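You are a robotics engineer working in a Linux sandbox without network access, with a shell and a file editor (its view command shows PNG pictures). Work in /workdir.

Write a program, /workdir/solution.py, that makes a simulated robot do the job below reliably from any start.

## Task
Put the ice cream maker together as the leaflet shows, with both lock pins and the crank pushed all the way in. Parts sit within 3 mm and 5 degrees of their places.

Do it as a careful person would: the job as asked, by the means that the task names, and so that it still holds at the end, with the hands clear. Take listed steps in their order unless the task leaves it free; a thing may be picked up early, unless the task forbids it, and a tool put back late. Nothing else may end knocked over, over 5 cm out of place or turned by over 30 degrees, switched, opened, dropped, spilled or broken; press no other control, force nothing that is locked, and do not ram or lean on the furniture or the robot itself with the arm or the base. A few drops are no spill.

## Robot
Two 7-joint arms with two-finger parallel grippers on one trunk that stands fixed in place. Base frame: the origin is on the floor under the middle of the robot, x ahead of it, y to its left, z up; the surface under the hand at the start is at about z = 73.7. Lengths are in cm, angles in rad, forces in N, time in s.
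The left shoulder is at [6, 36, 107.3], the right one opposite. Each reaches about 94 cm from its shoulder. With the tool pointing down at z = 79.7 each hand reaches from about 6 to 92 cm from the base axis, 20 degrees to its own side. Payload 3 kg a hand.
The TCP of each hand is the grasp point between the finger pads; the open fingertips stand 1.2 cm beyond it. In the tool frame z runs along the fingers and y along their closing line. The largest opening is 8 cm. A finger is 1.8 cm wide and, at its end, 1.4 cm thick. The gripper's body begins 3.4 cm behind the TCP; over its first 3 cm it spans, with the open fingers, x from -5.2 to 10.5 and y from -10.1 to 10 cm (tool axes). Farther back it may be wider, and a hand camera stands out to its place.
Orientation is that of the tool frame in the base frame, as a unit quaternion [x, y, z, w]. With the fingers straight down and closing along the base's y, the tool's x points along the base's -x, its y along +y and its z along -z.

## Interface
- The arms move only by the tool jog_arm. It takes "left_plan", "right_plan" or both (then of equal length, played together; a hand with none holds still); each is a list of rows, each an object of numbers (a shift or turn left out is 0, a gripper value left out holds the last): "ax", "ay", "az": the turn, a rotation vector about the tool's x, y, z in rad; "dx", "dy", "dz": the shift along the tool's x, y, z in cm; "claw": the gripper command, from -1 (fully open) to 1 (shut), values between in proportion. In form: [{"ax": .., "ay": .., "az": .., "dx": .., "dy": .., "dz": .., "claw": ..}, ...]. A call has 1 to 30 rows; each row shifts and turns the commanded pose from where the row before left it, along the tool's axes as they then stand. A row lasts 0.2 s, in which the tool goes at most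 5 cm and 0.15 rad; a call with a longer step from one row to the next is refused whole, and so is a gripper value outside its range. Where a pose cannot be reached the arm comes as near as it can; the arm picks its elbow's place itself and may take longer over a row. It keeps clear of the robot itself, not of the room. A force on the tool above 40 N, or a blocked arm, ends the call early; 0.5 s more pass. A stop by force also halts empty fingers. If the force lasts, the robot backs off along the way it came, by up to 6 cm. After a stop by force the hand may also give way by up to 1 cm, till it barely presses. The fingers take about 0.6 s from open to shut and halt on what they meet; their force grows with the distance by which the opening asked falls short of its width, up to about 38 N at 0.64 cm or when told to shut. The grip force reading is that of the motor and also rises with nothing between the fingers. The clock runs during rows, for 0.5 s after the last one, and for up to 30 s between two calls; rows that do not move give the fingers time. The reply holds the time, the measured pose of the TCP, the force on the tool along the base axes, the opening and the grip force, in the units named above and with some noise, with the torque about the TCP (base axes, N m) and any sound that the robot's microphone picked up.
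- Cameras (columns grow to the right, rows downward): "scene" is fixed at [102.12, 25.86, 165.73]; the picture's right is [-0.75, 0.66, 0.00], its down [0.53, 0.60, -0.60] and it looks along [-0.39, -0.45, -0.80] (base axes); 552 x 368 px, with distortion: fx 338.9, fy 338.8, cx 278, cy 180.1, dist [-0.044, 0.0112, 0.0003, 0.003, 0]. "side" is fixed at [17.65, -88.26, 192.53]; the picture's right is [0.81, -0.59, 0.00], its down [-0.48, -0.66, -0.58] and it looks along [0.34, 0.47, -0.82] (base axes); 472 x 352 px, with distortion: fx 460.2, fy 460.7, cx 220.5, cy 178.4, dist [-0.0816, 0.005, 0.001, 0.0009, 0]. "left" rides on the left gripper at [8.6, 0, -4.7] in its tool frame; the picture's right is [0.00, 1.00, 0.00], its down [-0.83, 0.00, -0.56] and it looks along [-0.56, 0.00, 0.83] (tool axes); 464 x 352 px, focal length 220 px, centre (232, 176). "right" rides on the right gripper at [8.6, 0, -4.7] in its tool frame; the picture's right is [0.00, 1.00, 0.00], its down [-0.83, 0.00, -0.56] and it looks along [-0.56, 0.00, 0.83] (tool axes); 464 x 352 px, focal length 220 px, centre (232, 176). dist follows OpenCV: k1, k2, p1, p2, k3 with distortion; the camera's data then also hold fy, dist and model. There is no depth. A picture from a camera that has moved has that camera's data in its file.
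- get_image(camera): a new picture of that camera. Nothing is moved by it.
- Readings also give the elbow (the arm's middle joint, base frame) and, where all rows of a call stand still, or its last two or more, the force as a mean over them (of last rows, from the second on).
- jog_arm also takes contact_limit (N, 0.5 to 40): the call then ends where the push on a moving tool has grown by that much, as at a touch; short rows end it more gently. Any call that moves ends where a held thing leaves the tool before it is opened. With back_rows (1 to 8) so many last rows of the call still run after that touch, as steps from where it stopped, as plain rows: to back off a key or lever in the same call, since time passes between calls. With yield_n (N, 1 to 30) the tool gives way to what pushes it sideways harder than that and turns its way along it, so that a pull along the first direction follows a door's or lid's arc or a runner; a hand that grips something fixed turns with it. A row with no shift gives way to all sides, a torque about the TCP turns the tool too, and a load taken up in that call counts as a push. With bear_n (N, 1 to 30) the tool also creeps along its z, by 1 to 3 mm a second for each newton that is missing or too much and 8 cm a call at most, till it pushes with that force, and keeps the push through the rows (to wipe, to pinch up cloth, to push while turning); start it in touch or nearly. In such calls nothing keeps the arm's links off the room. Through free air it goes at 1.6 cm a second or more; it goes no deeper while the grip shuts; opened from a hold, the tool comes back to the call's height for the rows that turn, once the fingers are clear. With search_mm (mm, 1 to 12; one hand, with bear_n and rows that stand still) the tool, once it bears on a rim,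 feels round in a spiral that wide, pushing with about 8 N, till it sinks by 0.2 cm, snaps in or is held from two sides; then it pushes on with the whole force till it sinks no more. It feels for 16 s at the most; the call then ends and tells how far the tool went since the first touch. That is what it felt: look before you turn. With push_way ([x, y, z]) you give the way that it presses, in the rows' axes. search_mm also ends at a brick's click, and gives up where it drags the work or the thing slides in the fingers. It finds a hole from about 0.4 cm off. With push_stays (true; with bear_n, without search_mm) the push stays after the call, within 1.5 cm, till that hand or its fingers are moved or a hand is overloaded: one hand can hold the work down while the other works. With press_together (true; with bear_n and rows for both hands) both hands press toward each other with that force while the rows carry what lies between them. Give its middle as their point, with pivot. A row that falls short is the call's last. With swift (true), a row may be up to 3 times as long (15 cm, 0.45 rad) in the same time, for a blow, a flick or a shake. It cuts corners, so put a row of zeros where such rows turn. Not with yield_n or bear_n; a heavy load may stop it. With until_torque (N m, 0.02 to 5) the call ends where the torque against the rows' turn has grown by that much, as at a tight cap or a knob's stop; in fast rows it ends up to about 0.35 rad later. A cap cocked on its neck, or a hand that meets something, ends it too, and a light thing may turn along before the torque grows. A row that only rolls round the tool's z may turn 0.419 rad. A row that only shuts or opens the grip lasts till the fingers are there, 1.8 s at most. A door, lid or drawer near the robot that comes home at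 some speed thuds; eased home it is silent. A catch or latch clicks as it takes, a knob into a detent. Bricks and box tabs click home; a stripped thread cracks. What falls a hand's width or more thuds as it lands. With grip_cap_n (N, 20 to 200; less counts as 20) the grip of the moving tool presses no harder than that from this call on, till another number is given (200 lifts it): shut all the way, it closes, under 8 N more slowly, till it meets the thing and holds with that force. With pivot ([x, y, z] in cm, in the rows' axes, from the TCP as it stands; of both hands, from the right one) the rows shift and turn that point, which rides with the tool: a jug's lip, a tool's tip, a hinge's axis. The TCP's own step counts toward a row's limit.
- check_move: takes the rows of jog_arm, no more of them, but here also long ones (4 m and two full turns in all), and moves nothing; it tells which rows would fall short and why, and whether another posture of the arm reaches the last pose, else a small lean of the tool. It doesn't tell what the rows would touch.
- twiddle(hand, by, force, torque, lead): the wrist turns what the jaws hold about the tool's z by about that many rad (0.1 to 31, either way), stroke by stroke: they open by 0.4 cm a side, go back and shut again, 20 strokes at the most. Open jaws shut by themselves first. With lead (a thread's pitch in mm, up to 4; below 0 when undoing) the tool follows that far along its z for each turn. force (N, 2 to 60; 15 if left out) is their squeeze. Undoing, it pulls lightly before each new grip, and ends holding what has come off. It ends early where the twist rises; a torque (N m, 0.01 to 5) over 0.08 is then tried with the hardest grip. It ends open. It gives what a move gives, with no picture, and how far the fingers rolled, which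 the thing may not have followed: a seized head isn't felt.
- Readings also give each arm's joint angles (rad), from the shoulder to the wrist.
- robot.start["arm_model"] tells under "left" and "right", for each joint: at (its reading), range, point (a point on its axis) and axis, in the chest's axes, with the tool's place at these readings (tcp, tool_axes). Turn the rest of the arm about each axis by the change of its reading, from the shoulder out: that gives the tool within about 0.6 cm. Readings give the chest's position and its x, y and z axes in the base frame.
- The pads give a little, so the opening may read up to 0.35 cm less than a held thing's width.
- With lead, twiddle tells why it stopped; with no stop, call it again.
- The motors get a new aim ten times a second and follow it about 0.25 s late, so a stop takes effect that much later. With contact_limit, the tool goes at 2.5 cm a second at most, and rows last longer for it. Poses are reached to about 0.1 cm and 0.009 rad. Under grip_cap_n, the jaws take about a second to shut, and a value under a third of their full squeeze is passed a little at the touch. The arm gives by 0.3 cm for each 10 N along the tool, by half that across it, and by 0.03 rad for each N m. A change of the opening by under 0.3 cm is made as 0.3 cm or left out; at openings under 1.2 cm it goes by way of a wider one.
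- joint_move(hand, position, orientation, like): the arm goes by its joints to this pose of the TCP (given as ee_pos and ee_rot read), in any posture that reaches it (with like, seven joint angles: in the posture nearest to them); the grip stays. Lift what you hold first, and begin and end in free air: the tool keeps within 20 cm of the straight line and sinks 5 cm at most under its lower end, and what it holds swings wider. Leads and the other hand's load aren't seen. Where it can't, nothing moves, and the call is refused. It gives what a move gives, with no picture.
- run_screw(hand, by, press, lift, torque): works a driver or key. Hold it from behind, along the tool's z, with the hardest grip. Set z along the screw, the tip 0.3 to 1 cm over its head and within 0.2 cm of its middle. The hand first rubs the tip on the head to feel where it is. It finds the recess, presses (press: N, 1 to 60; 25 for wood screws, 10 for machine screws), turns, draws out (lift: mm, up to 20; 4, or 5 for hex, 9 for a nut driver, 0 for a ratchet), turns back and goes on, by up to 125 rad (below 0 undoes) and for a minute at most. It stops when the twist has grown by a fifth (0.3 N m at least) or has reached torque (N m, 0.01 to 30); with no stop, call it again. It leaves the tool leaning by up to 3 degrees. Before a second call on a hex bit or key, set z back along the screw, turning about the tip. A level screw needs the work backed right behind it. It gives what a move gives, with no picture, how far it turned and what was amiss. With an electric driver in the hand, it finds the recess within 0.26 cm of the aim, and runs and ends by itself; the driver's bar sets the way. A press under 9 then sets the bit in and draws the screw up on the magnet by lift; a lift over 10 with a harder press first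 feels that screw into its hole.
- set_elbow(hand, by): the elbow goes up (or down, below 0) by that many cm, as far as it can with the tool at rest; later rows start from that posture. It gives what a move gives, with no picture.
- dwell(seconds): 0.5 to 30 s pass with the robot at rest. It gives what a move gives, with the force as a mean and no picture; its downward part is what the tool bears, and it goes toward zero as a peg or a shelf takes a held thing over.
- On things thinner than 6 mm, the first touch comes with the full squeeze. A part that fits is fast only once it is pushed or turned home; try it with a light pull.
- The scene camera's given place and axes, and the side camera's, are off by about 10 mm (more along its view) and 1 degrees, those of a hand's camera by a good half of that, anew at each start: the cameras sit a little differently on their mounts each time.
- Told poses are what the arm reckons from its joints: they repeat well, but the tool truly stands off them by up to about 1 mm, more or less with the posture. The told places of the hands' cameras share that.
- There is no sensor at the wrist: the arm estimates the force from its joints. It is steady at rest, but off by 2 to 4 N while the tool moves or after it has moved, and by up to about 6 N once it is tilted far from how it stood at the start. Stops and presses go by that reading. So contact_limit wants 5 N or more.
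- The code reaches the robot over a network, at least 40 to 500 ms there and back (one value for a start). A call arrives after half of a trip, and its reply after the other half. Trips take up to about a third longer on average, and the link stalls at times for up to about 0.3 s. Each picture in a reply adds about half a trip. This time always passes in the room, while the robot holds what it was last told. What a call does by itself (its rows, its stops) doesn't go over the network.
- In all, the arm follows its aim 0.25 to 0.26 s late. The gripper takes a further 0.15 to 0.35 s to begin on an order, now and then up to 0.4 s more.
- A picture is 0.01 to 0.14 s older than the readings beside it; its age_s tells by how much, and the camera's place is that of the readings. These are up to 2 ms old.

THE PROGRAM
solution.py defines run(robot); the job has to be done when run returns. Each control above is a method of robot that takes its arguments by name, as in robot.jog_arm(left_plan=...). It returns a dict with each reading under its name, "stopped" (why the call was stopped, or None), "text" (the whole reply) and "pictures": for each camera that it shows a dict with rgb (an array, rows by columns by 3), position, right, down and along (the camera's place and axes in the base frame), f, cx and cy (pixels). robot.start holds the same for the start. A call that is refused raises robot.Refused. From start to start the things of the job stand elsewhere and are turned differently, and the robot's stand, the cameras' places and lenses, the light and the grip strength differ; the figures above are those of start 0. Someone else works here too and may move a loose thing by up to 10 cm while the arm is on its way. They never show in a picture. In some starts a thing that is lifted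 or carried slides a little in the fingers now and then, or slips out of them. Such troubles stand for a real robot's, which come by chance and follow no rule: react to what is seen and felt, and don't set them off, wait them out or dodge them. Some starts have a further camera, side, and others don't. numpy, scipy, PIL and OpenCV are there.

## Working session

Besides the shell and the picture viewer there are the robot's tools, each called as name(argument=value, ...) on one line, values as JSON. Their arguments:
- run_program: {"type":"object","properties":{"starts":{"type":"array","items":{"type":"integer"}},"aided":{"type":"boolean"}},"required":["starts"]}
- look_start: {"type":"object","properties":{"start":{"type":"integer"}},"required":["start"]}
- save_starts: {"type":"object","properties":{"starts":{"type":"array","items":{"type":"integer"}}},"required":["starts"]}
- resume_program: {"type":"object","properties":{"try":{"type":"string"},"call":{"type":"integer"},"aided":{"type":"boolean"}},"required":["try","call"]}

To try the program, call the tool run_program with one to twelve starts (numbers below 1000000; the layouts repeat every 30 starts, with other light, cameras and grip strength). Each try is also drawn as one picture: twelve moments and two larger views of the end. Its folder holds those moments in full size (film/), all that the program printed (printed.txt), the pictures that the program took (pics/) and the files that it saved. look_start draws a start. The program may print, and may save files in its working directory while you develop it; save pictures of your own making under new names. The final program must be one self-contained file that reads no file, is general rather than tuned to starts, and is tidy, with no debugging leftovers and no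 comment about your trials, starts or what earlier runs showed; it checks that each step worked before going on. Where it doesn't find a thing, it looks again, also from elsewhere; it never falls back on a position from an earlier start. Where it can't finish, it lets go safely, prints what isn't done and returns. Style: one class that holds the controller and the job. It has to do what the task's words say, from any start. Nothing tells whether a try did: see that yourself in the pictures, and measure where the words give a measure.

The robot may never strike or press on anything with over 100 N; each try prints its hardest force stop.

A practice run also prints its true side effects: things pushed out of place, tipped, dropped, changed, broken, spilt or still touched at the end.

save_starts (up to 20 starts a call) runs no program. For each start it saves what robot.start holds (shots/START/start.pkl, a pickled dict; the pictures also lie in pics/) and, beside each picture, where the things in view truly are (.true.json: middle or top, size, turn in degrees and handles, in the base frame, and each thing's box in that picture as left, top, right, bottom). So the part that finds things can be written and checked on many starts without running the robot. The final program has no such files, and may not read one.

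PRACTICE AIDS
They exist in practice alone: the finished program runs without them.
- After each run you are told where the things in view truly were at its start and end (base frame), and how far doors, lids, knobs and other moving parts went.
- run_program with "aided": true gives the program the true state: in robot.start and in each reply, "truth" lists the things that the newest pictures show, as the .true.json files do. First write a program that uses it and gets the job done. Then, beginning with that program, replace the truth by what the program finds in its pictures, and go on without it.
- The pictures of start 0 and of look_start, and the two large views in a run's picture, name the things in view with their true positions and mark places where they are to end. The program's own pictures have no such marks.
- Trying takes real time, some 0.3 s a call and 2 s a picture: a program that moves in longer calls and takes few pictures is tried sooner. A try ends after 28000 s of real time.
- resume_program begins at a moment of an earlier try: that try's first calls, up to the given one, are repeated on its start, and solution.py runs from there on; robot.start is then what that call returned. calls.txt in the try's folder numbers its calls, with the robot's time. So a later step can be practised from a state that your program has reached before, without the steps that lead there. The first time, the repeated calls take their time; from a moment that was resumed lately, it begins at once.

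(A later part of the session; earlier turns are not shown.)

```bash
cd /workdir; mkdir -p dev tmp; cat > dev/tr.py <<'E'
import json,glob,pickle
def truth(s):
    d={}
    out=[]
    for f in sorted(glob.glob(f'/workdir/shots/{s}/pics/*.true.json')):
        for t in json.load(open(f))['things']:
            k=(t['name'],tuple(t['centre']))
            if k not in d: d[k]=t; out.append(t)
    return out
E
python3 -c "
import sys; sys.path.insert(0,'dev')
from tr import *
names=['ice cream tub','cream can','dasher','can cover','drive gear','gear frame','lock pin','hand crank','can tray','gear tray']
allt={s:truth(s) for s in range(30)}
for n in names:
    print(n)
    for s in range(30):
        for t in allt[s]:
            if t['name']==n: print('  ',s,t['centre'],t['size'],t['yaw'],t['tilt'],t['foot_top_z'], [k for k in t if k not in ('name','centre','size','yaw','tilt','foot_top_z','box')] or '')
print(set(t['name'] for s in allt for t in allt[s]))
"
```

```text
ice cream tub
   0 [75.4, -29.1, 81.3] [19.6, 15.2, 15.2] -2.0 0 [73.7, 88.9] 
   1 [81.3, 16.5, 82.2] [19.6, 15.2, 15.2] -102.0 0 [74.6, 89.8] 
   2 [76.1, -14.1, 82.1] [19.6, 15.2, 15.2] -180.0 0 [74.5, 89.7] 
   3 [79.1, -10.1, 81.9] [19.6, 15.2, 15.2] 63.0 0 [74.3, 89.5] 
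   4 [81.5, 12.7, 82.1] [19.6, 15.2, 15.2] -9.0 0 [74.5, 89.7] 
   5 [70.5, 29.1, 82.3] [19.6, 15.2, 15.2] -88.0 0 [74.7, 89.9] 
   6 [76.8, 13.8, 81.4] [19.6, 15.2, 15.2] -116.0 0 [73.8, 89.0] 
   7 [79.8, 14.1, 81.3] [19.6, 15.2, 15.2] -42.0 0 [73.7, 88.9] 
   8 [76.9, 20.2, 81.4] [19.6, 15.2, 15.2] 69.0 0 [73.8, 89.0] 
   9 [78.0, 4.8, 81.2] [19.6, 15.2, 15.2] 100.0 0 [73.6, 88.8] 
   10 [79.3, 14.1, 82.0] [19.6, 15.2, 15.2] 26.0 0 [74.4, 89.6] 
   11 [77.6, 18.4, 81.3] [19.6, 15.2, 15.2] -144.0 0 [73.7, 88.9] 
   12 [78.7, 9.9, 81.1] [19.6, 15.2, 15.2] -104.0 0 [73.5, 88.7] 
   13 [79.6, -0.3, 81.7] [19.6, 15.2, 15.2] -129.0 0 [74.1, 89.3] 
   14 [82.9, 0.3, 80.6] [19.6, 15.2, 15.2] -121.0 0 [73.0, 88.2] 
   15 [80.6, 0.2, 80.7] [19.6, 15.2, 15.2] 79.0 0 [73.1, 88.3] 
   16 [77.0, 17.7, 82.2] [19.6, 15.2, 15.2] -45.0 0 [74.6, 89.8] 
   17 [81.4, 8.0, 82.1] [19.6, 15.2, 15.2] 41.0 0 [74.5, 89.7] 
   18 [78.3, 28.2, 81.4] [19.6, 15.2, 15.2] -90.0 0 [73.8, 89.0] 
   19 [77.7, 14.2, 82.3] [19.6, 15.2, 15.2] -150.0 0 [74.7, 89.9] 
   20 [83.5, 16.2, 81.3] [19.6, 15.2, 15.2] 123.0 0 [73.7, 88.9] 
   21 [78.8, -3.3, 81.3] [19.6, 15.2, 15.2] -65.0 0 [73.7, 88.9] 
   22 [78.1, -10.3, 80.7] [19.6, 15.2, 15.2] -63.0 0 [73.1, 88.3] 
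   23 [75.8, 15.5, 82.3] [19.6, 15.2, 15.2] -9.0 0 [74.7, 89.9] 
   24 [81.3, 7.4, 81.1] [19.6, 15.2, 15.2] -40.0 0 [73.5, 88.7] 
   25 [73.5, -18.7, 80.9] [19.6, 15.2, 15.2] 170.0 0 [73.3, 88.5] 
   26 [75.6, -9.5, 80.9] [19.6, 15.2, 15.2] -152.0 0 [73.3, 88.5] 
   27 [80.6, -10.3, 82.4] [19.6, 15.2, 15.2] -178.0 0 [74.8, 90.0] 
   28 [76.8, 0.4, 80.8] [19.6, 15.2, 15.2] -37.0 0 [73.2, 88.4] 
   29 [76.3, 3.5, 82.4] [19.6, 15.2, 15.2] 154.0 0 [74.8, 90.0] 
cream can
   0 [75.6, 16.8, 79.7] [8.0, 8.0, 10.8] 10.0 0 [74.3, 85.1] 
   1 [61.5, 46.9, 80.6] [8.0, 8.0, 10.8] -76.0 0 [75.2, 86.0] 
   2 [72.7, 19.9, 80.5] [8.0, 8.0, 10.8] 171.0 0 [75.1, 85.9] 
   3 [77.7, 28.5, 80.3] [8.0, 8.0, 10.8] -97.0 0 [74.9, 85.7] 
   4 [70.2, 49.4, 80.5] [8.0, 8.0, 10.8] 122.0 0 [75.1, 85.9] 
   5 [47.6, 65.5, 80.7] [8.0, 8.0, 10.8] -23.0 0 [75.3, 86.1] 
   6 [63.6, 43.9, 79.8] [8.0, 8.0, 10.8] 123.0 0 [74.4, 85.2] 
   7 [65.2, 48.8, 79.7] [8.0, 8.0, 10.8] 55.0 0 [74.3, 85.1] 
   8 [63.6, 57.5, 79.8] [8.0, 8.0, 10.8] -97.0 0 [74.4, 85.2] 
   9 [69.8, 37.3, 79.6] [8.0, 8.0, 10.8] 108.0 0 [74.2, 85.0] 
   10 [66.7, 47.5, 80.4] [8.0, 8.0, 10.8] 8.0 0 [75.0, 85.8] 
   11 [59.2, 53.8, 79.7] [8.0, 8.0, 10.8] -8.0 0 [74.3, 85.1] 
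   12 [61.0, 43.7, 79.5] [8.0, 8.0, 10.8] 8.0 0 [74.1, 84.9] 
   13 [68.4, 38.3, 80.1] [8.0, 8.0, 10.8] 117.0 0 [74.7, 85.5] 
   14 [72.1, 37.1, 79.0] [8.0, 8.0, 10.8] -83.0 0 [73.6, 84.4] 
   15 [66.4, 35.1, 79.1] [8.0, 8.0, 10.8] 5.0 0 [73.7, 84.5] 
   16 [55.7, 51.8, 80.6] [8.0, 8.0, 10.8] -75.0 0 [75.2, 86.0] 
   17 [64.8, 46.6, 80.5] [8.0, 8.0, 10.8] -5.0 0 [75.1, 85.9] 
   18 [58.4, 60.6, 79.8] [8.0, 8.0, 10.8] -53.0 0 [74.4, 85.2] 
   19 [63.4, 53.2, 80.7] [8.0, 8.0, 10.8] -84.0 0 [75.3, 86.1] 
   20 [60.7, 46.8, 79.7] [8.0, 8.0, 10.8] 68.0 0 [74.3, 85.1] 
   21 [76.3, 38.7, 79.7] [8.0, 8.0, 10.8] -49.0 0 [74.3, 85.1] 
   22 [73.4, 29.8, 79.1] [8.0, 8.0, 10.8] -52.0 0 [73.7, 84.5] 
   23 [60.8, 54.7, 80.7] [8.0, 8.0, 10.8] -179.0 0 [75.3, 86.1] 
   24 [71.4, 44.6, 79.5] [8.0, 8.0, 10.8] -88.0 0 [74.1, 84.9] 
   25 [74.6, 24.4, 79.3] [8.0, 8.0, 10.8] 81.0 0 [73.9, 84.7] 
   26 [71.9, 25.4, 79.3] [8.0, 8.0, 10.8] -88.0 0 [73.9, 84.7] 
   27 [76.1, 26.9, 80.8] [8.0, 8.0, 10.8] -72.0 0 [75.4, 86.2] 
   28 [62.4, 36.6, 79.2] [8.0, 8.0, 10.8] -126.0 0 [73.8, 84.6] 
   29 [61.3, 41.1, 80.8] [8.0, 8.0, 10.8] 108.0 0 [75.4, 86.2] 
dasher
   0 [67.9, 4.5, 81.4] [7.0, 7.0, 14.2] -121.0 0 [74.3, 88.5] 
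   1 [64.1, 34.6, 82.3] [7.0, 7.0, 14.2] -76.0 0 [75.2, 89.4] 
   2 [72.0, 8.3, 82.2] [7.0, 7.0, 14.2] -108.0 0 [75.1, 89.3] 
   3 [75.6, 16.2, 82.0] [7.0, 7.0, 14.2] -97.0 0 [74.9, 89.1] 
   4 [70.0, 38.2, 82.2] [7.0, 7.0, 14.2] -106.0 0 [75.1, 89.3] 
   5 [53.3, 52.9, 82.4] [7.0, 7.0, 14.2] -77.0 0 [75.3, 89.5] 
   6 [67.2, 34.9, 81.5] [7.0, 7.0, 14.2] -70.0 0 [74.4, 88.6] 
   7 [68.9, 35.9, 81.4] [7.0, 7.0, 14.2] -82.0 0 [74.3, 88.5] 
   8 [61.6, 45.1, 81.5] [7.0, 7.0, 14.2] -97.0 0 [74.4, 88.6] 
   9 [71.6, 26.7, 81.3] [7.0, 7.0, 14.2] -85.0 0 [74.2, 88.4] 
   10 [67.7, 37.6, 82.1] [7.0, 7.0, 14.2] -84.0 0 [75.0, 89.2] 
   11 [63.6, 40.7, 81.4] [7.0, 7.0, 14.2] -79.0 0 [74.3, 88.5] 
   12 [68.9, 31.7, 81.2] [7.0, 7.0, 14.2] -68.0 0 [74.1, 88.3] 
   13 [70.2, 26.5, 81.8] [7.0, 7.0, 14.2] -95.0 0 [74.7, 88.9] 
   14 [69.4, 23.6, 80.7] [7.0, 7.0, 14.2] -96.0 0 [73.6, 87.8] 
   15 [64.7, 25.9, 80.8] [7.0, 7.0, 14.2] -86.0 0 [73.7, 87.9] 
   16 [58.3, 39.6, 82.3] [7.0, 7.0, 14.2] -75.0 0 [75.2, 89.4] 
   17 [68.0, 32.7, 82.2] [7.0, 7.0, 14.2] -72.0 0 [75.1, 89.3] 
   18 [61.2, 49.5, 81.5] [7.0, 7.0, 14.2] -86.0 0 [74.4, 88.6] 
   19 [64.1, 40.7, 82.4] [7.0, 7.0, 14.2] -84.0 0 [75.3, 89.5] 
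   20 [70.5, 37.4, 81.4] [7.0, 7.0, 14.2] -55.0 0 [74.3, 88.5] 
   21 [75.0, 23.5, 81.4] [7.0, 7.0, 14.2] -101.0 0 [74.3, 88.5] 
   22 [74.1, 15.2, 80.8] [7.0, 7.0, 14.2] -88.0 0 [73.7, 87.9] 
   23 [57.3, 39.9, 82.4] [7.0, 7.0, 14.2] -91.0 0 [75.3, 89.5] 
   24 [71.3, 32.1, 81.2] [7.0, 7.0, 14.2] -88.0 0 [74.1, 88.3] 
   25 [73.2, 9.3, 81.0] [7.0, 7.0, 14.2] -92.0 0 [73.9, 88.1] 
   26 [71.7, 12.9, 81.0] [7.0, 7.0, 14.2] -88.0 0 [73.9, 88.1] 
   27 [74.4, 16.2, 82.5] [7.0, 7.0, 14.2] -90.0 0 [75.4, 89.6] 
   28 [64.3, 24.7, 80.9] [7.0, 7.0, 14.2] -94.0 0 [73.8, 88.0] 
   29 [64.0, 27.2, 82.5] [7.0, 7.0, 14.2] -87.0 0 [75.4, 89.6] 
can cover
   0 [88.8, 5.6, 75.5] [8.9, 8.9, 2.5] 10.0 0 [74.3, 76.8] 
   1 [73.0, 50.0, 76.4] [8.9, 8.9, 2.5] 125.0 0 [75.2, 77.7] 
   2 [89.5, 15.3, 76.4] [8.9, 8.9, 2.5] -108.0 0 [75.1, 77.6] 
   3 [88.2, 25.0, 76.2] [8.9, 8.9, 2.5] 173.0 0 [74.9, 77.4] 
   4 [82.8, 46.7, 76.4] [8.9, 8.9, 2.5] 65.0 0 [75.1, 77.6] 
   5 [64.0, 68.2, 76.6] [8.9, 8.9, 2.5] 102.0 0 [75.3, 77.8] 
   6 [72.9, 51.7, 75.7] [8.9, 8.9, 2.5] -77.0 0 [74.4, 76.9] 
   7 [83.5, 49.4, 75.6] [8.9, 8.9, 2.5] -46.0 0 [74.3, 76.8] 
   8 [80.0, 55.4, 75.7] [8.9, 8.9, 2.5] 31.0 0 [74.4, 76.9] 
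   9 [83.4, 42.6, 75.4] [8.9, 8.9, 2.5] -9.0 0 [74.2, 76.7] 
   10 [81.3, 48.9, 76.2] [8.9, 8.9, 2.5] 142.0 0 [75.0, 77.5] 
   11 [76.8, 56.8, 75.6] [8.9, 8.9, 2.5] 83.0 0 [74.3, 76.8] 
   12 [75.0, 48.8, 75.3] [8.9, 8.9, 2.5] -49.0 0 [74.1, 76.6] 
   13 [82.2, 37.0, 75.9] [8.9, 8.9, 2.5] 117.0 0 [74.7, 77.2] 
   14 [85.1, 34.0, 74.9] [8.9, 8.9, 2.5] -96.0 0 [73.6, 76.1] 
   15 [80.9, 38.0, 74.9] [8.9, 8.9, 2.5] -54.0 0 [73.7, 76.2] 
   16 [67.4, 55.9, 76.4] [8.9, 8.9, 2.5] 21.0 0 [75.2, 77.7] 
   17 [79.1, 51.2, 76.4] [8.9, 8.9, 2.5] 78.0 0 [75.1, 77.6] 
   18 [77.1, 61.0, 75.7] [8.9, 8.9, 2.5] 20.0 0 [74.4, 76.9] 
   19 [75.9, 51.7, 76.6] [8.9, 8.9, 2.5] 155.0 0 [75.3, 77.8] 
   20 [71.8, 56.0, 75.6] [8.9, 8.9, 2.5] -137.0 0 [74.3, 76.8] 
   21 [89.2, 33.4, 75.5] [8.9, 8.9, 2.5] 179.0 0 [74.3, 76.8] 
   22 [86.1, 27.4, 74.9] [8.9, 8.9, 2.5] 95.0 0 [73.7, 76.2] 
   23 [72.5, 53.5, 76.5] [8.9, 8.9, 2.5] -134.0 0 [75.3, 77.8] 
   24 [85.4, 44.7, 75.4] [8.9, 8.9, 2.5] -88.0 0 [74.1, 76.6] 
   25 [86.5, 18.2, 75.1] [8.9, 8.9, 2.5] 67.0 0 [73.9, 76.4] 
   26 [83.4, 22.2, 75.1] [8.9, 8.9, 2.5] -14.0 0 [73.9, 76.4] 
   27 [91.7, 30.9, 76.7] [8.9, 8.9, 2.5] -26.0 0 [75.4, 77.9] 
   28 [77.4, 37.9, 75.0] [8.9, 8.9, 2.5] 180.0 0 [73.8, 76.3] 
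   29 [78.5, 37.0, 76.6] [8.9, 8.9, 2.5] -11.0 0 [75.4, 77.9] 
drive gear
   0 [80.3, -3.0, 74.9] [4.2, 4.0, 1.2] -121.0 0 [74.3, 75.5] 
   1 [78.1, 38.2, 75.8] [4.2, 4.0, 1.2] -76.0 0 [75.2, 76.4] 
   2 [85.8, 3.9, 75.7] [4.2, 4.0, 1.2] -108.0 0 [75.1, 76.3] 
   3 [90.0, 14.4, 75.5] [4.2, 4.0, 1.2] -97.0 0 [74.9, 76.1] 
   4 [84.0, 34.2, 75.7] [4.2, 4.0, 1.2] -106.0 0 [75.1, 76.3] 
   5 [67.4, 56.1, 75.9] [4.2, 4.0, 1.2] -77.0 0 [75.3, 76.5] 
   6 [80.8, 39.9, 75.0] [4.2, 4.0, 1.2] -70.0 0 [74.4, 75.6] 
   7 [83.2, 37.9, 74.9] [4.2, 4.0, 1.2] -82.0 0 [74.3, 75.5] 
   8 [76.0, 43.4, 75.0] [4.2, 4.0, 1.2] -97.0 0 [74.4, 75.6] 
   9 [86.0, 28.1, 74.8] [4.2, 4.0, 1.2] -85.0 0 [74.2, 75.4] 
   10 [82.1, 39.2, 75.6] [4.2, 4.0, 1.2] -84.0 0 [75.0, 76.2] 
   11 [77.9, 43.4, 74.9] [4.2, 4.0, 1.2] -79.0 0 [74.3, 75.5] 
   12 [82.4, 37.0, 74.7] [4.2, 4.0, 1.2] -68.0 0 [74.1, 75.3] 
   13 [84.6, 25.2, 75.3] [4.2, 4.0, 1.2] -95.0 0 [74.7, 75.9] 
   14 [83.9, 22.1, 74.2] [4.2, 4.0, 1.2] -96.0 0 [73.6, 74.8] 
   15 [79.1, 27.0, 74.3] [4.2, 4.0, 1.2] -86.0 0 [73.7, 74.9] 
   16 [72.4, 43.2, 75.8] [4.2, 4.0, 1.2] -75.0 0 [75.2, 76.4] 
   17 [81.8, 37.2, 75.7] [4.2, 4.0, 1.2] -72.0 0 [75.1, 76.3] 
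   18 [75.6, 50.6, 75.0] [4.2, 4.0, 1.2] -86.0 0 [74.4, 75.6] 
   19 [78.5, 42.1, 75.9] [4.2, 4.0, 1.2] -84.0 0 [75.3, 76.5] 
   20 [82.4, 45.7, 74.9] [4.2, 4.0, 1.2] -55.0 0 [74.3, 75.5] 
   21 [89.2, 20.9, 74.9] [4.2, 4.0, 1.2] -101.0 0 [74.3, 75.5] 
   22 [88.6, 15.7, 74.3] [4.2, 4.0, 1.2] -88.0 0 [73.7, 74.9] 
   23 [71.8, 39.8, 75.9] [4.2, 4.0, 1.2] -91.0 0 [75.3, 76.5] 
   24 [85.8, 32.7, 74.7] [4.2, 4.0, 1.2] -88.0 0 [74.1, 75.3] 
   25 [87.7, 8.9, 74.5] [4.2, 4.0, 1.2] -92.0 0 [73.9, 75.1] 
   26 [86.2, 13.3, 74.5] [4.2, 4.0, 1.2] -88.0 0 [73.9, 75.1] 
   27 [88.9, 16.3, 76.0] [4.2, 4.0, 1.2] -90.0 0 [75.4, 76.6] 
   28 [78.7, 23.6, 74.4] [4.2, 4.0, 1.2] -94.0 0 [73.8, 75.0] 
   29 [78.5, 28.1, 76.0] [4.2, 4.0, 1.2] -87.0 0 [75.4, 76.6] 
gear frame
   0 [70.5, -55.3, 77.2] [18.6, 4.2, 5.8] -88.0 0 [74.3, 80.1] 
   1 [90.8, -12.4, 78.1] [18.6, 4.2, 5.8] -71.0 0 [75.2, 81.0] 
   2 [73.7, -48.9, 78.0] [18.6, 4.2, 5.8] 63.0 0 [75.1, 80.9] 
   3 [76.6, -48.9, 77.6] [18.6, 4.2, 5.8] 94.0 2 [74.3, 80.8] 
   4 [86.0, -21.6, 78.0] [18.6, 4.2, 5.8] -116.0 0 [75.1, 80.9] 
   5 [82.8, 0.9, 78.2] [18.6, 4.2, 5.8] -85.0 0 [75.3, 81.1] 
   6 [83.5, -23.2, 77.3] [18.6, 4.2, 5.8] 71.0 0 [74.4, 80.2] 
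   7 [81.5, -18.9, 77.2] [18.6, 4.2, 5.8] -61.0 0 [74.3, 80.1] 
   8 [83.3, -11.9, 77.3] [18.6, 4.2, 5.8] -92.0 0 [74.4, 80.2] 
   9 [84.8, -25.0, 77.1] [18.6, 4.2, 5.8] -75.0 0 [74.2, 80.0] 
   10 [83.6, -18.9, 77.9] [18.6, 4.2, 5.8] 107.0 0 [75.0, 80.8] 
   11 [90.1, -16.6, 77.0] [18.6, 4.2, 5.8] 163.0 2 [73.7, 80.2] 
   12 [85.9, -22.8, 77.0] [18.6, 4.2, 5.8] -89.0 0 [74.1, 79.9] 
   13 [85.3, -40.9, 77.3] [18.6, 4.2, 5.8] -84.0 2 [74.1, 80.6] 
   14 [78.0, -34.9, 76.5] [18.6, 4.2, 5.8] -77.0 0 [73.6, 79.4] 
   15 [85.4, -33.9, 76.6] [18.6, 4.2, 5.8] -87.0 0 [73.7, 79.5] 
   16 [83.2, -23.1, 77.8] [18.6, 4.2, 5.8] -103.0 2 [74.6, 81.1] 
   17 [89.6, -21.1, 78.0] [18.6, 4.2, 5.8] 91.0 0 [75.1, 80.9] 
   18 [83.8, -2.3, 77.3] [18.6, 4.2, 5.8] -77.0 0 [74.4, 80.2] 
   19 [81.7, -17.3, 78.2] [18.6, 4.2, 5.8] -99.0 0 [75.3, 81.1] 
   20 [93.5, -16.3, 77.0] [18.6, 4.2, 5.8] -81.0 2 [73.7, 80.2] 
   21 [82.2, -37.2, 77.2] [18.6, 4.2, 5.8] -94.0 0 [74.3, 80.1] 
   22 [74.2, -48.5, 76.3] [18.6, 4.2, 5.8] -108.0 2 [73.1, 79.6] 
   23 [83.4, -17.4, 77.9] [18.6, 4.2, 5.8] 112.0 2 [74.7, 81.2] 
   24 [80.9, -22.6, 77.0] [18.6, 4.2, 5.8] -94.0 0 [74.1, 79.9] 
   25 [76.0, -44.2, 76.8] [18.6, 4.2, 5.8] -102.0 0 [73.9, 79.7] 
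   26 [76.3, -37.8, 76.8] [18.6, 4.2, 5.8] -95.0 0 [73.9, 79.7] 
   27 [76.7, -44.0, 78.0] [18.6, 4.2, 5.8] -148.0 2 [74.8, 81.3] 
   28 [85.7, -31.7, 76.7] [18.6, 4.2, 5.8] -85.0 0 [73.8, 79.6] 
   29 [78.4, -35.3, 78.0] [18.6, 4.2, 5.8] -95.0 2 [74.8, 81.3] 
lock pin
   0 [53.1, -47.4, 75.1] [1.6, 4.8, 1.6] -88.0 0 [74.3, 75.9] 
   0 [53.3, -53.4, 75.1] [1.6, 4.8, 1.6] -88.0 0 [74.3, 75.9] 
   1 [71.8, -9.9, 76.0] [1.6, 4.8, 1.6] -71.0 0 [75.2, 76.8] 
   1 [73.7, -15.6, 76.0] [1.6, 4.8, 1.6] -71.0 0 [75.2, 76.8] 
   2 [57.6, -34.0, 75.9] [1.6, 4.8, 1.6] -104.0 0 [75.1, 76.7] 
   2 [56.2, -39.8, 75.9] [1.6, 4.8, 1.6] -104.0 0 [75.1, 76.7] 
   3 [64.4, -27.2, 75.7] [1.6, 4.8, 1.6] -104.0 0 [74.9, 76.5] 
   3 [62.9, -33.1, 75.7] [1.6, 4.8, 1.6] -104.0 0 [74.9, 76.5] 
   4 [69.1, -7.6, 75.9] [1.6, 4.8, 1.6] -97.0 0 [75.1, 76.7] 
   4 [68.4, -13.6, 75.9] [1.6, 4.8, 1.6] -97.0 0 [75.1, 76.7] 
   5 [64.9, 7.7, 76.1] [1.6, 4.8, 1.6] -85.0 0 [75.3, 76.9] 
   5 [65.5, 1.8, 76.1] [1.6, 4.8, 1.6] -85.0 0 [75.3, 76.9] 
   6 [66.7, -11.1, 75.2] [1.6, 4.8, 1.6] -92.0 0 [74.4, 76.0] 
   6 [66.4, -17.1, 75.2] [1.6, 4.8, 1.6] -92.0 0 [74.4, 76.0] 
   7 [63.6, -10.7, 75.1] [1.6, 4.8, 1.6] -82.0 0 [74.3, 75.9] 
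   7 [64.4, -16.6, 75.1] [1.6, 4.8, 1.6] -82.0 0 [74.3, 75.9] 
   8 [66.4, -2.8, 75.2] [1.6, 4.8, 1.6] -92.0 0 [74.4, 76.0] 
   8 [66.2, -8.8, 75.2] [1.6, 4.8, 1.6] -92.0 0 [74.4, 76.0] 
   9 [65.9, -21.2, 75.0] [1.6, 4.8, 1.6] -75.0 0 [74.2, 75.8] 
   9 [67.5, -27.0, 75.0] [1.6, 4.8, 1.6] -75.0 0 [74.2, 75.8] 
   10 [63.6, -13.0, 75.8] [1.6, 4.8, 1.6] -78.0 0 [75.0, 76.6] 
   10 [64.8, -18.8, 75.8] [1.6, 4.8, 1.6] -78.0 0 [75.0, 76.6] 
   11 [65.7, -6.5, 75.1] [1.6, 4.8, 1.6] -71.0 0 [74.3, 75.9] 
   11 [67.6, -12.2, 75.1] [1.6, 4.8, 1.6] -71.0 0 [74.3, 75.9] 
   12 [68.5, -14.6, 74.9] [1.6, 4.8, 1.6] -89.0 0 [74.1, 75.7] 
   12 [68.6, -20.6, 74.9] [1.6, 4.8, 1.6] -89.0 0 [74.1, 75.7] 
   13 [67.0, -23.2, 75.5] [1.6, 4.8, 1.6] -89.0 0 [74.7, 76.3] 
   13 [67.1, -29.2, 75.5] [1.6, 4.8, 1.6] -89.0 0 [74.7, 76.3] 
   14 [62.8, -25.9, 74.4] [1.6, 4.8, 1.6] -91.0 0 [73.6, 75.2] 
   14 [62.8, -31.9, 74.4] [1.6, 4.8, 1.6] -91.0 0 [73.6, 75.2] 
   15 [71.6, -19.1, 74.5] [1.6, 4.8, 1.6] -101.0 0 [73.7, 75.3] 
   15 [70.4, -25.0, 74.5] [1.6, 4.8, 1.6] -101.0 0 [73.7, 75.3] 
   16 [65.4, -6.2, 76.0] [1.6, 4.8, 1.6] -85.0 0 [75.2, 76.8] 
   16 [65.9, -12.2, 76.0] [1.6, 4.8, 1.6] -85.0 0 [75.2, 76.8] 
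   17 [75.3, -12.9, 75.9] [1.6, 4.8, 1.6] -91.0 0 [75.1, 76.7] 
   17 [75.2, -18.9, 75.9] [1.6, 4.8, 1.6] -91.0 0 [75.1, 76.7] 
   18 [65.2, 2.2, 75.2] [1.6, 4.8, 1.6] -77.0 0 [74.4, 76.0] 
   18 [66.5, -3.7, 75.2] [1.6, 4.8, 1.6] -77.0 0 [74.4, 76.0] 
   19 [66.0, -6.2, 76.1] [1.6, 4.8, 1.6] -99.0 0 [75.3, 76.9] 
   19 [65.1, -12.1, 76.1] [1.6, 4.8, 1.6] -99.0 0 [75.3, 76.9] 
   20 [71.7, -7.7, 75.1] [1.6, 4.8, 1.6] -71.0 0 [74.3, 75.9] 
   20 [73.6, -13.4, 75.1] [1.6, 4.8, 1.6] -71.0 0 [74.3, 75.9] 
   21 [65.6, -27.6, 75.1] [1.6, 4.8, 1.6] -94.0 0 [74.3, 75.9] 
   21 [65.2, -33.6, 75.1] [1.6, 4.8, 1.6] -94.0 0 [74.3, 75.9] 
   22 [64.6, -28.5, 74.5] [1.6, 4.8, 1.6] -107.0 0 [73.7, 75.3] 
   22 [62.9, -34.2, 74.5] [1.6, 4.8, 1.6] -107.0 0 [73.7, 75.3] 
   23 [65.8, -6.7, 76.1] [1.6, 4.8, 1.6] -73.0 0 [75.3, 76.9] 
   23 [67.5, -12.4, 76.1] [1.6, 4.8, 1.6] -73.0 0 [75.3, 76.9] 
   24 [64.4, -12.9, 74.9] [1.6, 4.8, 1.6] -94.0 0 [74.1, 75.7] 
   24 [64.0, -18.9, 74.9] [1.6, 4.8, 1.6] -94.0 0 [74.1, 75.7] 
   25 [60.9, -32.4, 74.7] [1.6, 4.8, 1.6] -102.0 0 [73.9, 75.5] 
   25 [59.7, -38.2, 74.7] [1.6, 4.8, 1.6] -102.0 0 [73.9, 75.5] 
   26 [60.0, -27.7, 74.7] [1.6, 4.8, 1.6] -95.0 0 [73.9, 75.5] 
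   26 [59.4, -33.7, 74.7] [1.6, 4.8, 1.6] -95.0 0 [73.9, 75.5] 
   27 [59.8, -27.0, 76.2] [1.6, 4.8, 1.6] -101.0 0 [75.4, 77.0] 
   27 [58.7, -32.9, 76.2] [1.6, 4.8, 1.6] -101.0 0 [75.4, 77.0] 
   28 [67.8, -24.6, 74.6] [1.6, 4.8, 1.6] -85.0 0 [73.8, 75.4] 
   28 [68.3, -30.6, 74.6] [1.6, 4.8, 1.6] -85.0 0 [73.8, 75.4] 
   29 [62.7, -20.6, 76.2] [1.6, 4.8, 1.6] -88.0 0 [75.4, 77.0] 
   29 [62.9, -26.5, 76.2] [1.6, 4.8, 1.6] -88.0 0 [75.4, 77.0] 
hand crank
   0 [58.3, -58.0, 75.3] [15.0, 9.3, 2.0] -88.0 0 [74.3, 76.3] 
   1 [79.8, -18.6, 76.2] [15.0, 9.3, 2.0] -71.0 0 [75.2, 77.2] 
   2 [59.7, -45.6, 76.1] [15.0, 9.3, 2.0] -104.0 0 [75.1, 77.1] 
   3 [66.5, -38.9, 75.9] [15.0, 9.3, 2.0] -104.0 0 [74.9, 76.9] 
   4 [72.7, -18.9, 76.1] [15.0, 9.3, 2.0] -97.0 0 [75.1, 77.1] 
   5 [70.7, -2.6, 76.3] [15.0, 9.3, 2.0] -85.0 0 [75.3, 77.3] 
   6 [71.1, -22.1, 75.4] [15.0, 9.3, 2.0] -92.0 0 [74.4, 76.4] 
   7 [69.9, -20.7, 75.3] [15.0, 9.3, 2.0] -82.0 0 [74.3, 76.3] 
   8 [70.9, -13.8, 75.4] [15.0, 9.3, 2.0] -92.0 0 [74.4, 76.4] 
   9 [73.4, -30.4, 75.2] [15.0, 9.3, 2.0] -75.0 0 [74.2, 76.2] 
   10 [70.5, -22.6, 76.0] [15.0, 9.3, 2.0] -78.0 0 [75.0, 77.0] 
   11 [73.8, -15.1, 75.3] [15.0, 9.3, 2.0] -71.0 0 [74.3, 76.3] 
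   12 [73.6, -25.3, 75.1] [15.0, 9.3, 2.0] -89.0 0 [74.1, 76.1] 
   13 [72.0, -33.9, 75.7] [15.0, 9.3, 2.0] -89.0 0 [74.7, 76.7] 
   14 [67.6, -36.7, 74.6] [15.0, 9.3, 2.0] -91.0 0 [73.6, 75.6] 
   15 [74.2, -30.6, 74.7] [15.0, 9.3, 2.0] -101.0 0 [73.7, 75.7] 
   16 [71.2, -16.5, 76.2] [15.0, 9.3, 2.0] -85.0 0 [75.2, 77.2] 
   17 [80.0, -23.7, 76.1] [15.0, 9.3, 2.0] -91.0 0 [75.1, 77.1] 
   18 [72.3, -7.3, 75.4] [15.0, 9.3, 2.0] -77.0 0 [74.4, 76.4] 
   19 [69.1, -17.6, 76.3] [15.0, 9.3, 2.0] -99.0 0 [75.3, 77.3] 
   20 [79.8, -16.3, 75.3] [15.0, 9.3, 2.0] -71.0 0 [74.3, 76.3] 
   21 [69.7, -38.7, 75.3] [15.0, 9.3, 2.0] -94.0 0 [74.3, 76.3] 
   22 [66.1, -40.2, 74.7] [15.0, 9.3, 2.0] -107.0 0 [73.7, 75.7] 
   23 [73.5, -15.6, 76.3] [15.0, 9.3, 2.0] -73.0 0 [75.3, 77.3] 
   24 [68.5, -24.0, 75.1] [15.0, 9.3, 2.0] -94.0 0 [74.1, 76.1] 
   25 [63.4, -43.9, 74.9] [15.0, 9.3, 2.0] -102.0 0 [73.9, 75.9] 
   26 [63.8, -39.0, 74.9] [15.0, 9.3, 2.0] -95.0 0 [73.9, 75.9] 
   27 [62.6, -38.5, 76.4] [15.0, 9.3, 2.0] -101.0 0 [75.4, 77.4] 
   28 [73.5, -35.0, 74.8] [15.0, 9.3, 2.0] -85.0 0 [73.8, 75.8] 
   29 [67.9, -31.2, 76.4] [15.0, 9.3, 2.0] -88.0 0 [75.4, 77.4] 
can tray
   0 [77.7, 6.2, 75.1] [26.5, 30.0, 2.8] -121.0 0 [73.7, 76.5] 
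   1 [69.8, 42.8, 76.0] [26.5, 30.0, 2.8] -76.0 0 [74.6, 77.4] 
   4 [79.0, 42.4, 76.0] [26.5, 30.0, 2.8] -106.0 0 [74.5, 77.4] 
   5 [59.2, 60.9, 76.1] [26.5, 30.0, 2.8] -77.0 0 [74.7, 77.6] 
   10 [74.4, 44.9, 75.8] [26.5, 30.0, 2.8] -84.0 0 [74.4, 77.2] 
   14 [77.6, 29.3, 74.5] [26.5, 30.0, 2.8] -96.0 0 [73.0, 75.9] 
   15 [71.7, 32.9, 74.5] [26.5, 30.0, 2.8] -86.0 0 [73.1, 75.9] 
   16 [64.0, 47.8, 76.0] [26.5, 30.0, 2.8] -75.0 0 [74.6, 77.4] 
   17 [73.1, 41.2, 75.9] [26.5, 30.0, 2.8] -72.0 0 [74.5, 77.4] 
   20 [73.0, 47.0, 75.2] [26.5, 30.0, 2.8] -55.0 0 [73.7, 76.6] 
   22 [81.4, 21.9, 74.5] [26.5, 30.0, 2.8] -88.0 0 [73.1, 75.9] 
   23 [64.9, 46.4, 76.1] [26.5, 30.0, 2.8] -91.0 0 [74.7, 77.5] 
   25 [80.9, 15.6, 74.7] [26.5, 30.0, 2.8] -92.0 0 [73.3, 76.1] 
   26 [79.0, 19.6, 74.7] [26.5, 30.0, 2.8] -88.0 0 [73.3, 76.1] 
   27 [81.9, 22.8, 76.2] [26.5, 30.0, 2.8] -90.0 0 [74.8, 77.7] 
   28 [72.2, 30.7, 74.6] [26.5, 30.0, 2.8] -94.0 0 [73.2, 76.0] 
   29 [71.2, 34.2, 76.2] [26.5, 30.0, 2.8] -87.0 0 [74.8, 77.6] 
gear tray
   0 [62.1, -55.6, 74.4] [26.5, 30.0, 1.5] -88.0 0 [73.7, 75.2] 
   3 [70.8, -37.6, 75.1] [26.5, 30.0, 1.5] -104.0 0 [74.3, 75.8] 
   5 [74.3, 0.1, 75.5] [26.5, 30.0, 1.5] -85.0 0 [74.7, 76.2] 
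   6 [75.0, -19.9, 74.6] [26.5, 30.0, 1.5] -92.0 0 [73.8, 75.3] 
   7 [73.4, -17.9, 74.5] [26.5, 30.0, 1.5] -82.0 0 [73.7, 75.2] 
   9 [76.6, -27.2, 74.3] [26.5, 30.0, 1.5] -75.0 0 [73.6, 75.1] 
   10 [73.8, -19.5, 75.1] [26.5, 30.0, 1.5] -78.0 0 [74.4, 75.9] 
   11 [76.7, -11.7, 74.5] [26.5, 30.0, 1.5] -71.0 0 [73.7, 75.2] 
   12 [77.4, -23.0, 74.2] [26.5, 30.0, 1.5] -89.0 0 [73.5, 75.0] 
   13 [75.8, -31.6, 74.8] [26.5, 30.0, 1.5] -89.0 0 [74.1, 75.6] 
   14 [71.4, -34.5, 73.8] [26.5, 30.0, 1.5] -91.0 0 [73.0, 74.5] 
   17 [83.8, -21.5, 75.3] [26.5, 30.0, 1.5] -91.0 0 [74.5, 76.0] 
   18 [75.5, -4.2, 74.6] [26.5, 30.0, 1.5] -77.0 0 [73.8, 75.3] 
   19 [73.3, -15.9, 75.5] [26.5, 30.0, 1.5] -99.0 0 [74.7, 76.2] 
   20 [82.7, -12.9, 74.5] [26.5, 30.0, 1.5] -71.0 0 [73.7, 75.2] 
   21 [73.7, -36.7, 74.4] [26.5, 30.0, 1.5] -94.0 0 [73.7, 75.2] 
   22 [70.5, -39.1, 73.8] [26.5, 30.0, 1.5] -107.0 0 [73.1, 74.6] 
   23 [76.6, -12.3, 75.4] [26.5, 30.0, 1.5] -73.0 0 [74.7, 76.2] 
   24 [72.5, -22.0, 74.3] [26.5, 30.0, 1.5] -94.0 0 [73.5, 75.0] 
   26 [67.8, -37.0, 74.0] [26.5, 30.0, 1.5] -95.0 0 [73.3, 74.8] 
   27 [66.8, -36.9, 75.6] [26.5, 30.0, 1.5] -101.0 0 [74.8, 76.3] 
   28 [77.2, -32.4, 73.9] [26.5, 30.0, 1.5] -85.0 0 [73.2, 74.7] 
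   29 [71.7, -28.7, 75.5] [26.5, 30.0, 1.5] -88.0 0 [74.8, 76.3] 
{'can tray', 'hand crank', 'drive gear', 'dasher', 'gear tray', 'ice cream tub', 'gear frame', 'can cover', 'cream can', 'lock pin'}
```

```bash
cd /workdir; python3 -c "
import cv2,numpy as np
for k in range(3):
    ims=[cv2.imread(f'shots/{s}/pics/000_scene.png') for s in range(k*12,min(30,k*12+12))]
    ims=[cv2.resize(i,(552,368)) for i in ims]
    for j,i in enumerate(ims): cv2.putText(i,str(k*12+j),(5,25),0,0.9,(0,255,255),2)
    while len(ims)%3: ims.append(ims[0]*0)
    cv2.imwrite(f'tmp/m{k}.png',np.vstack([np.hstack(ims[r*3:r*3+3]) for r in range(len(ims)//3)]))
"
```

```text
(no output)
```

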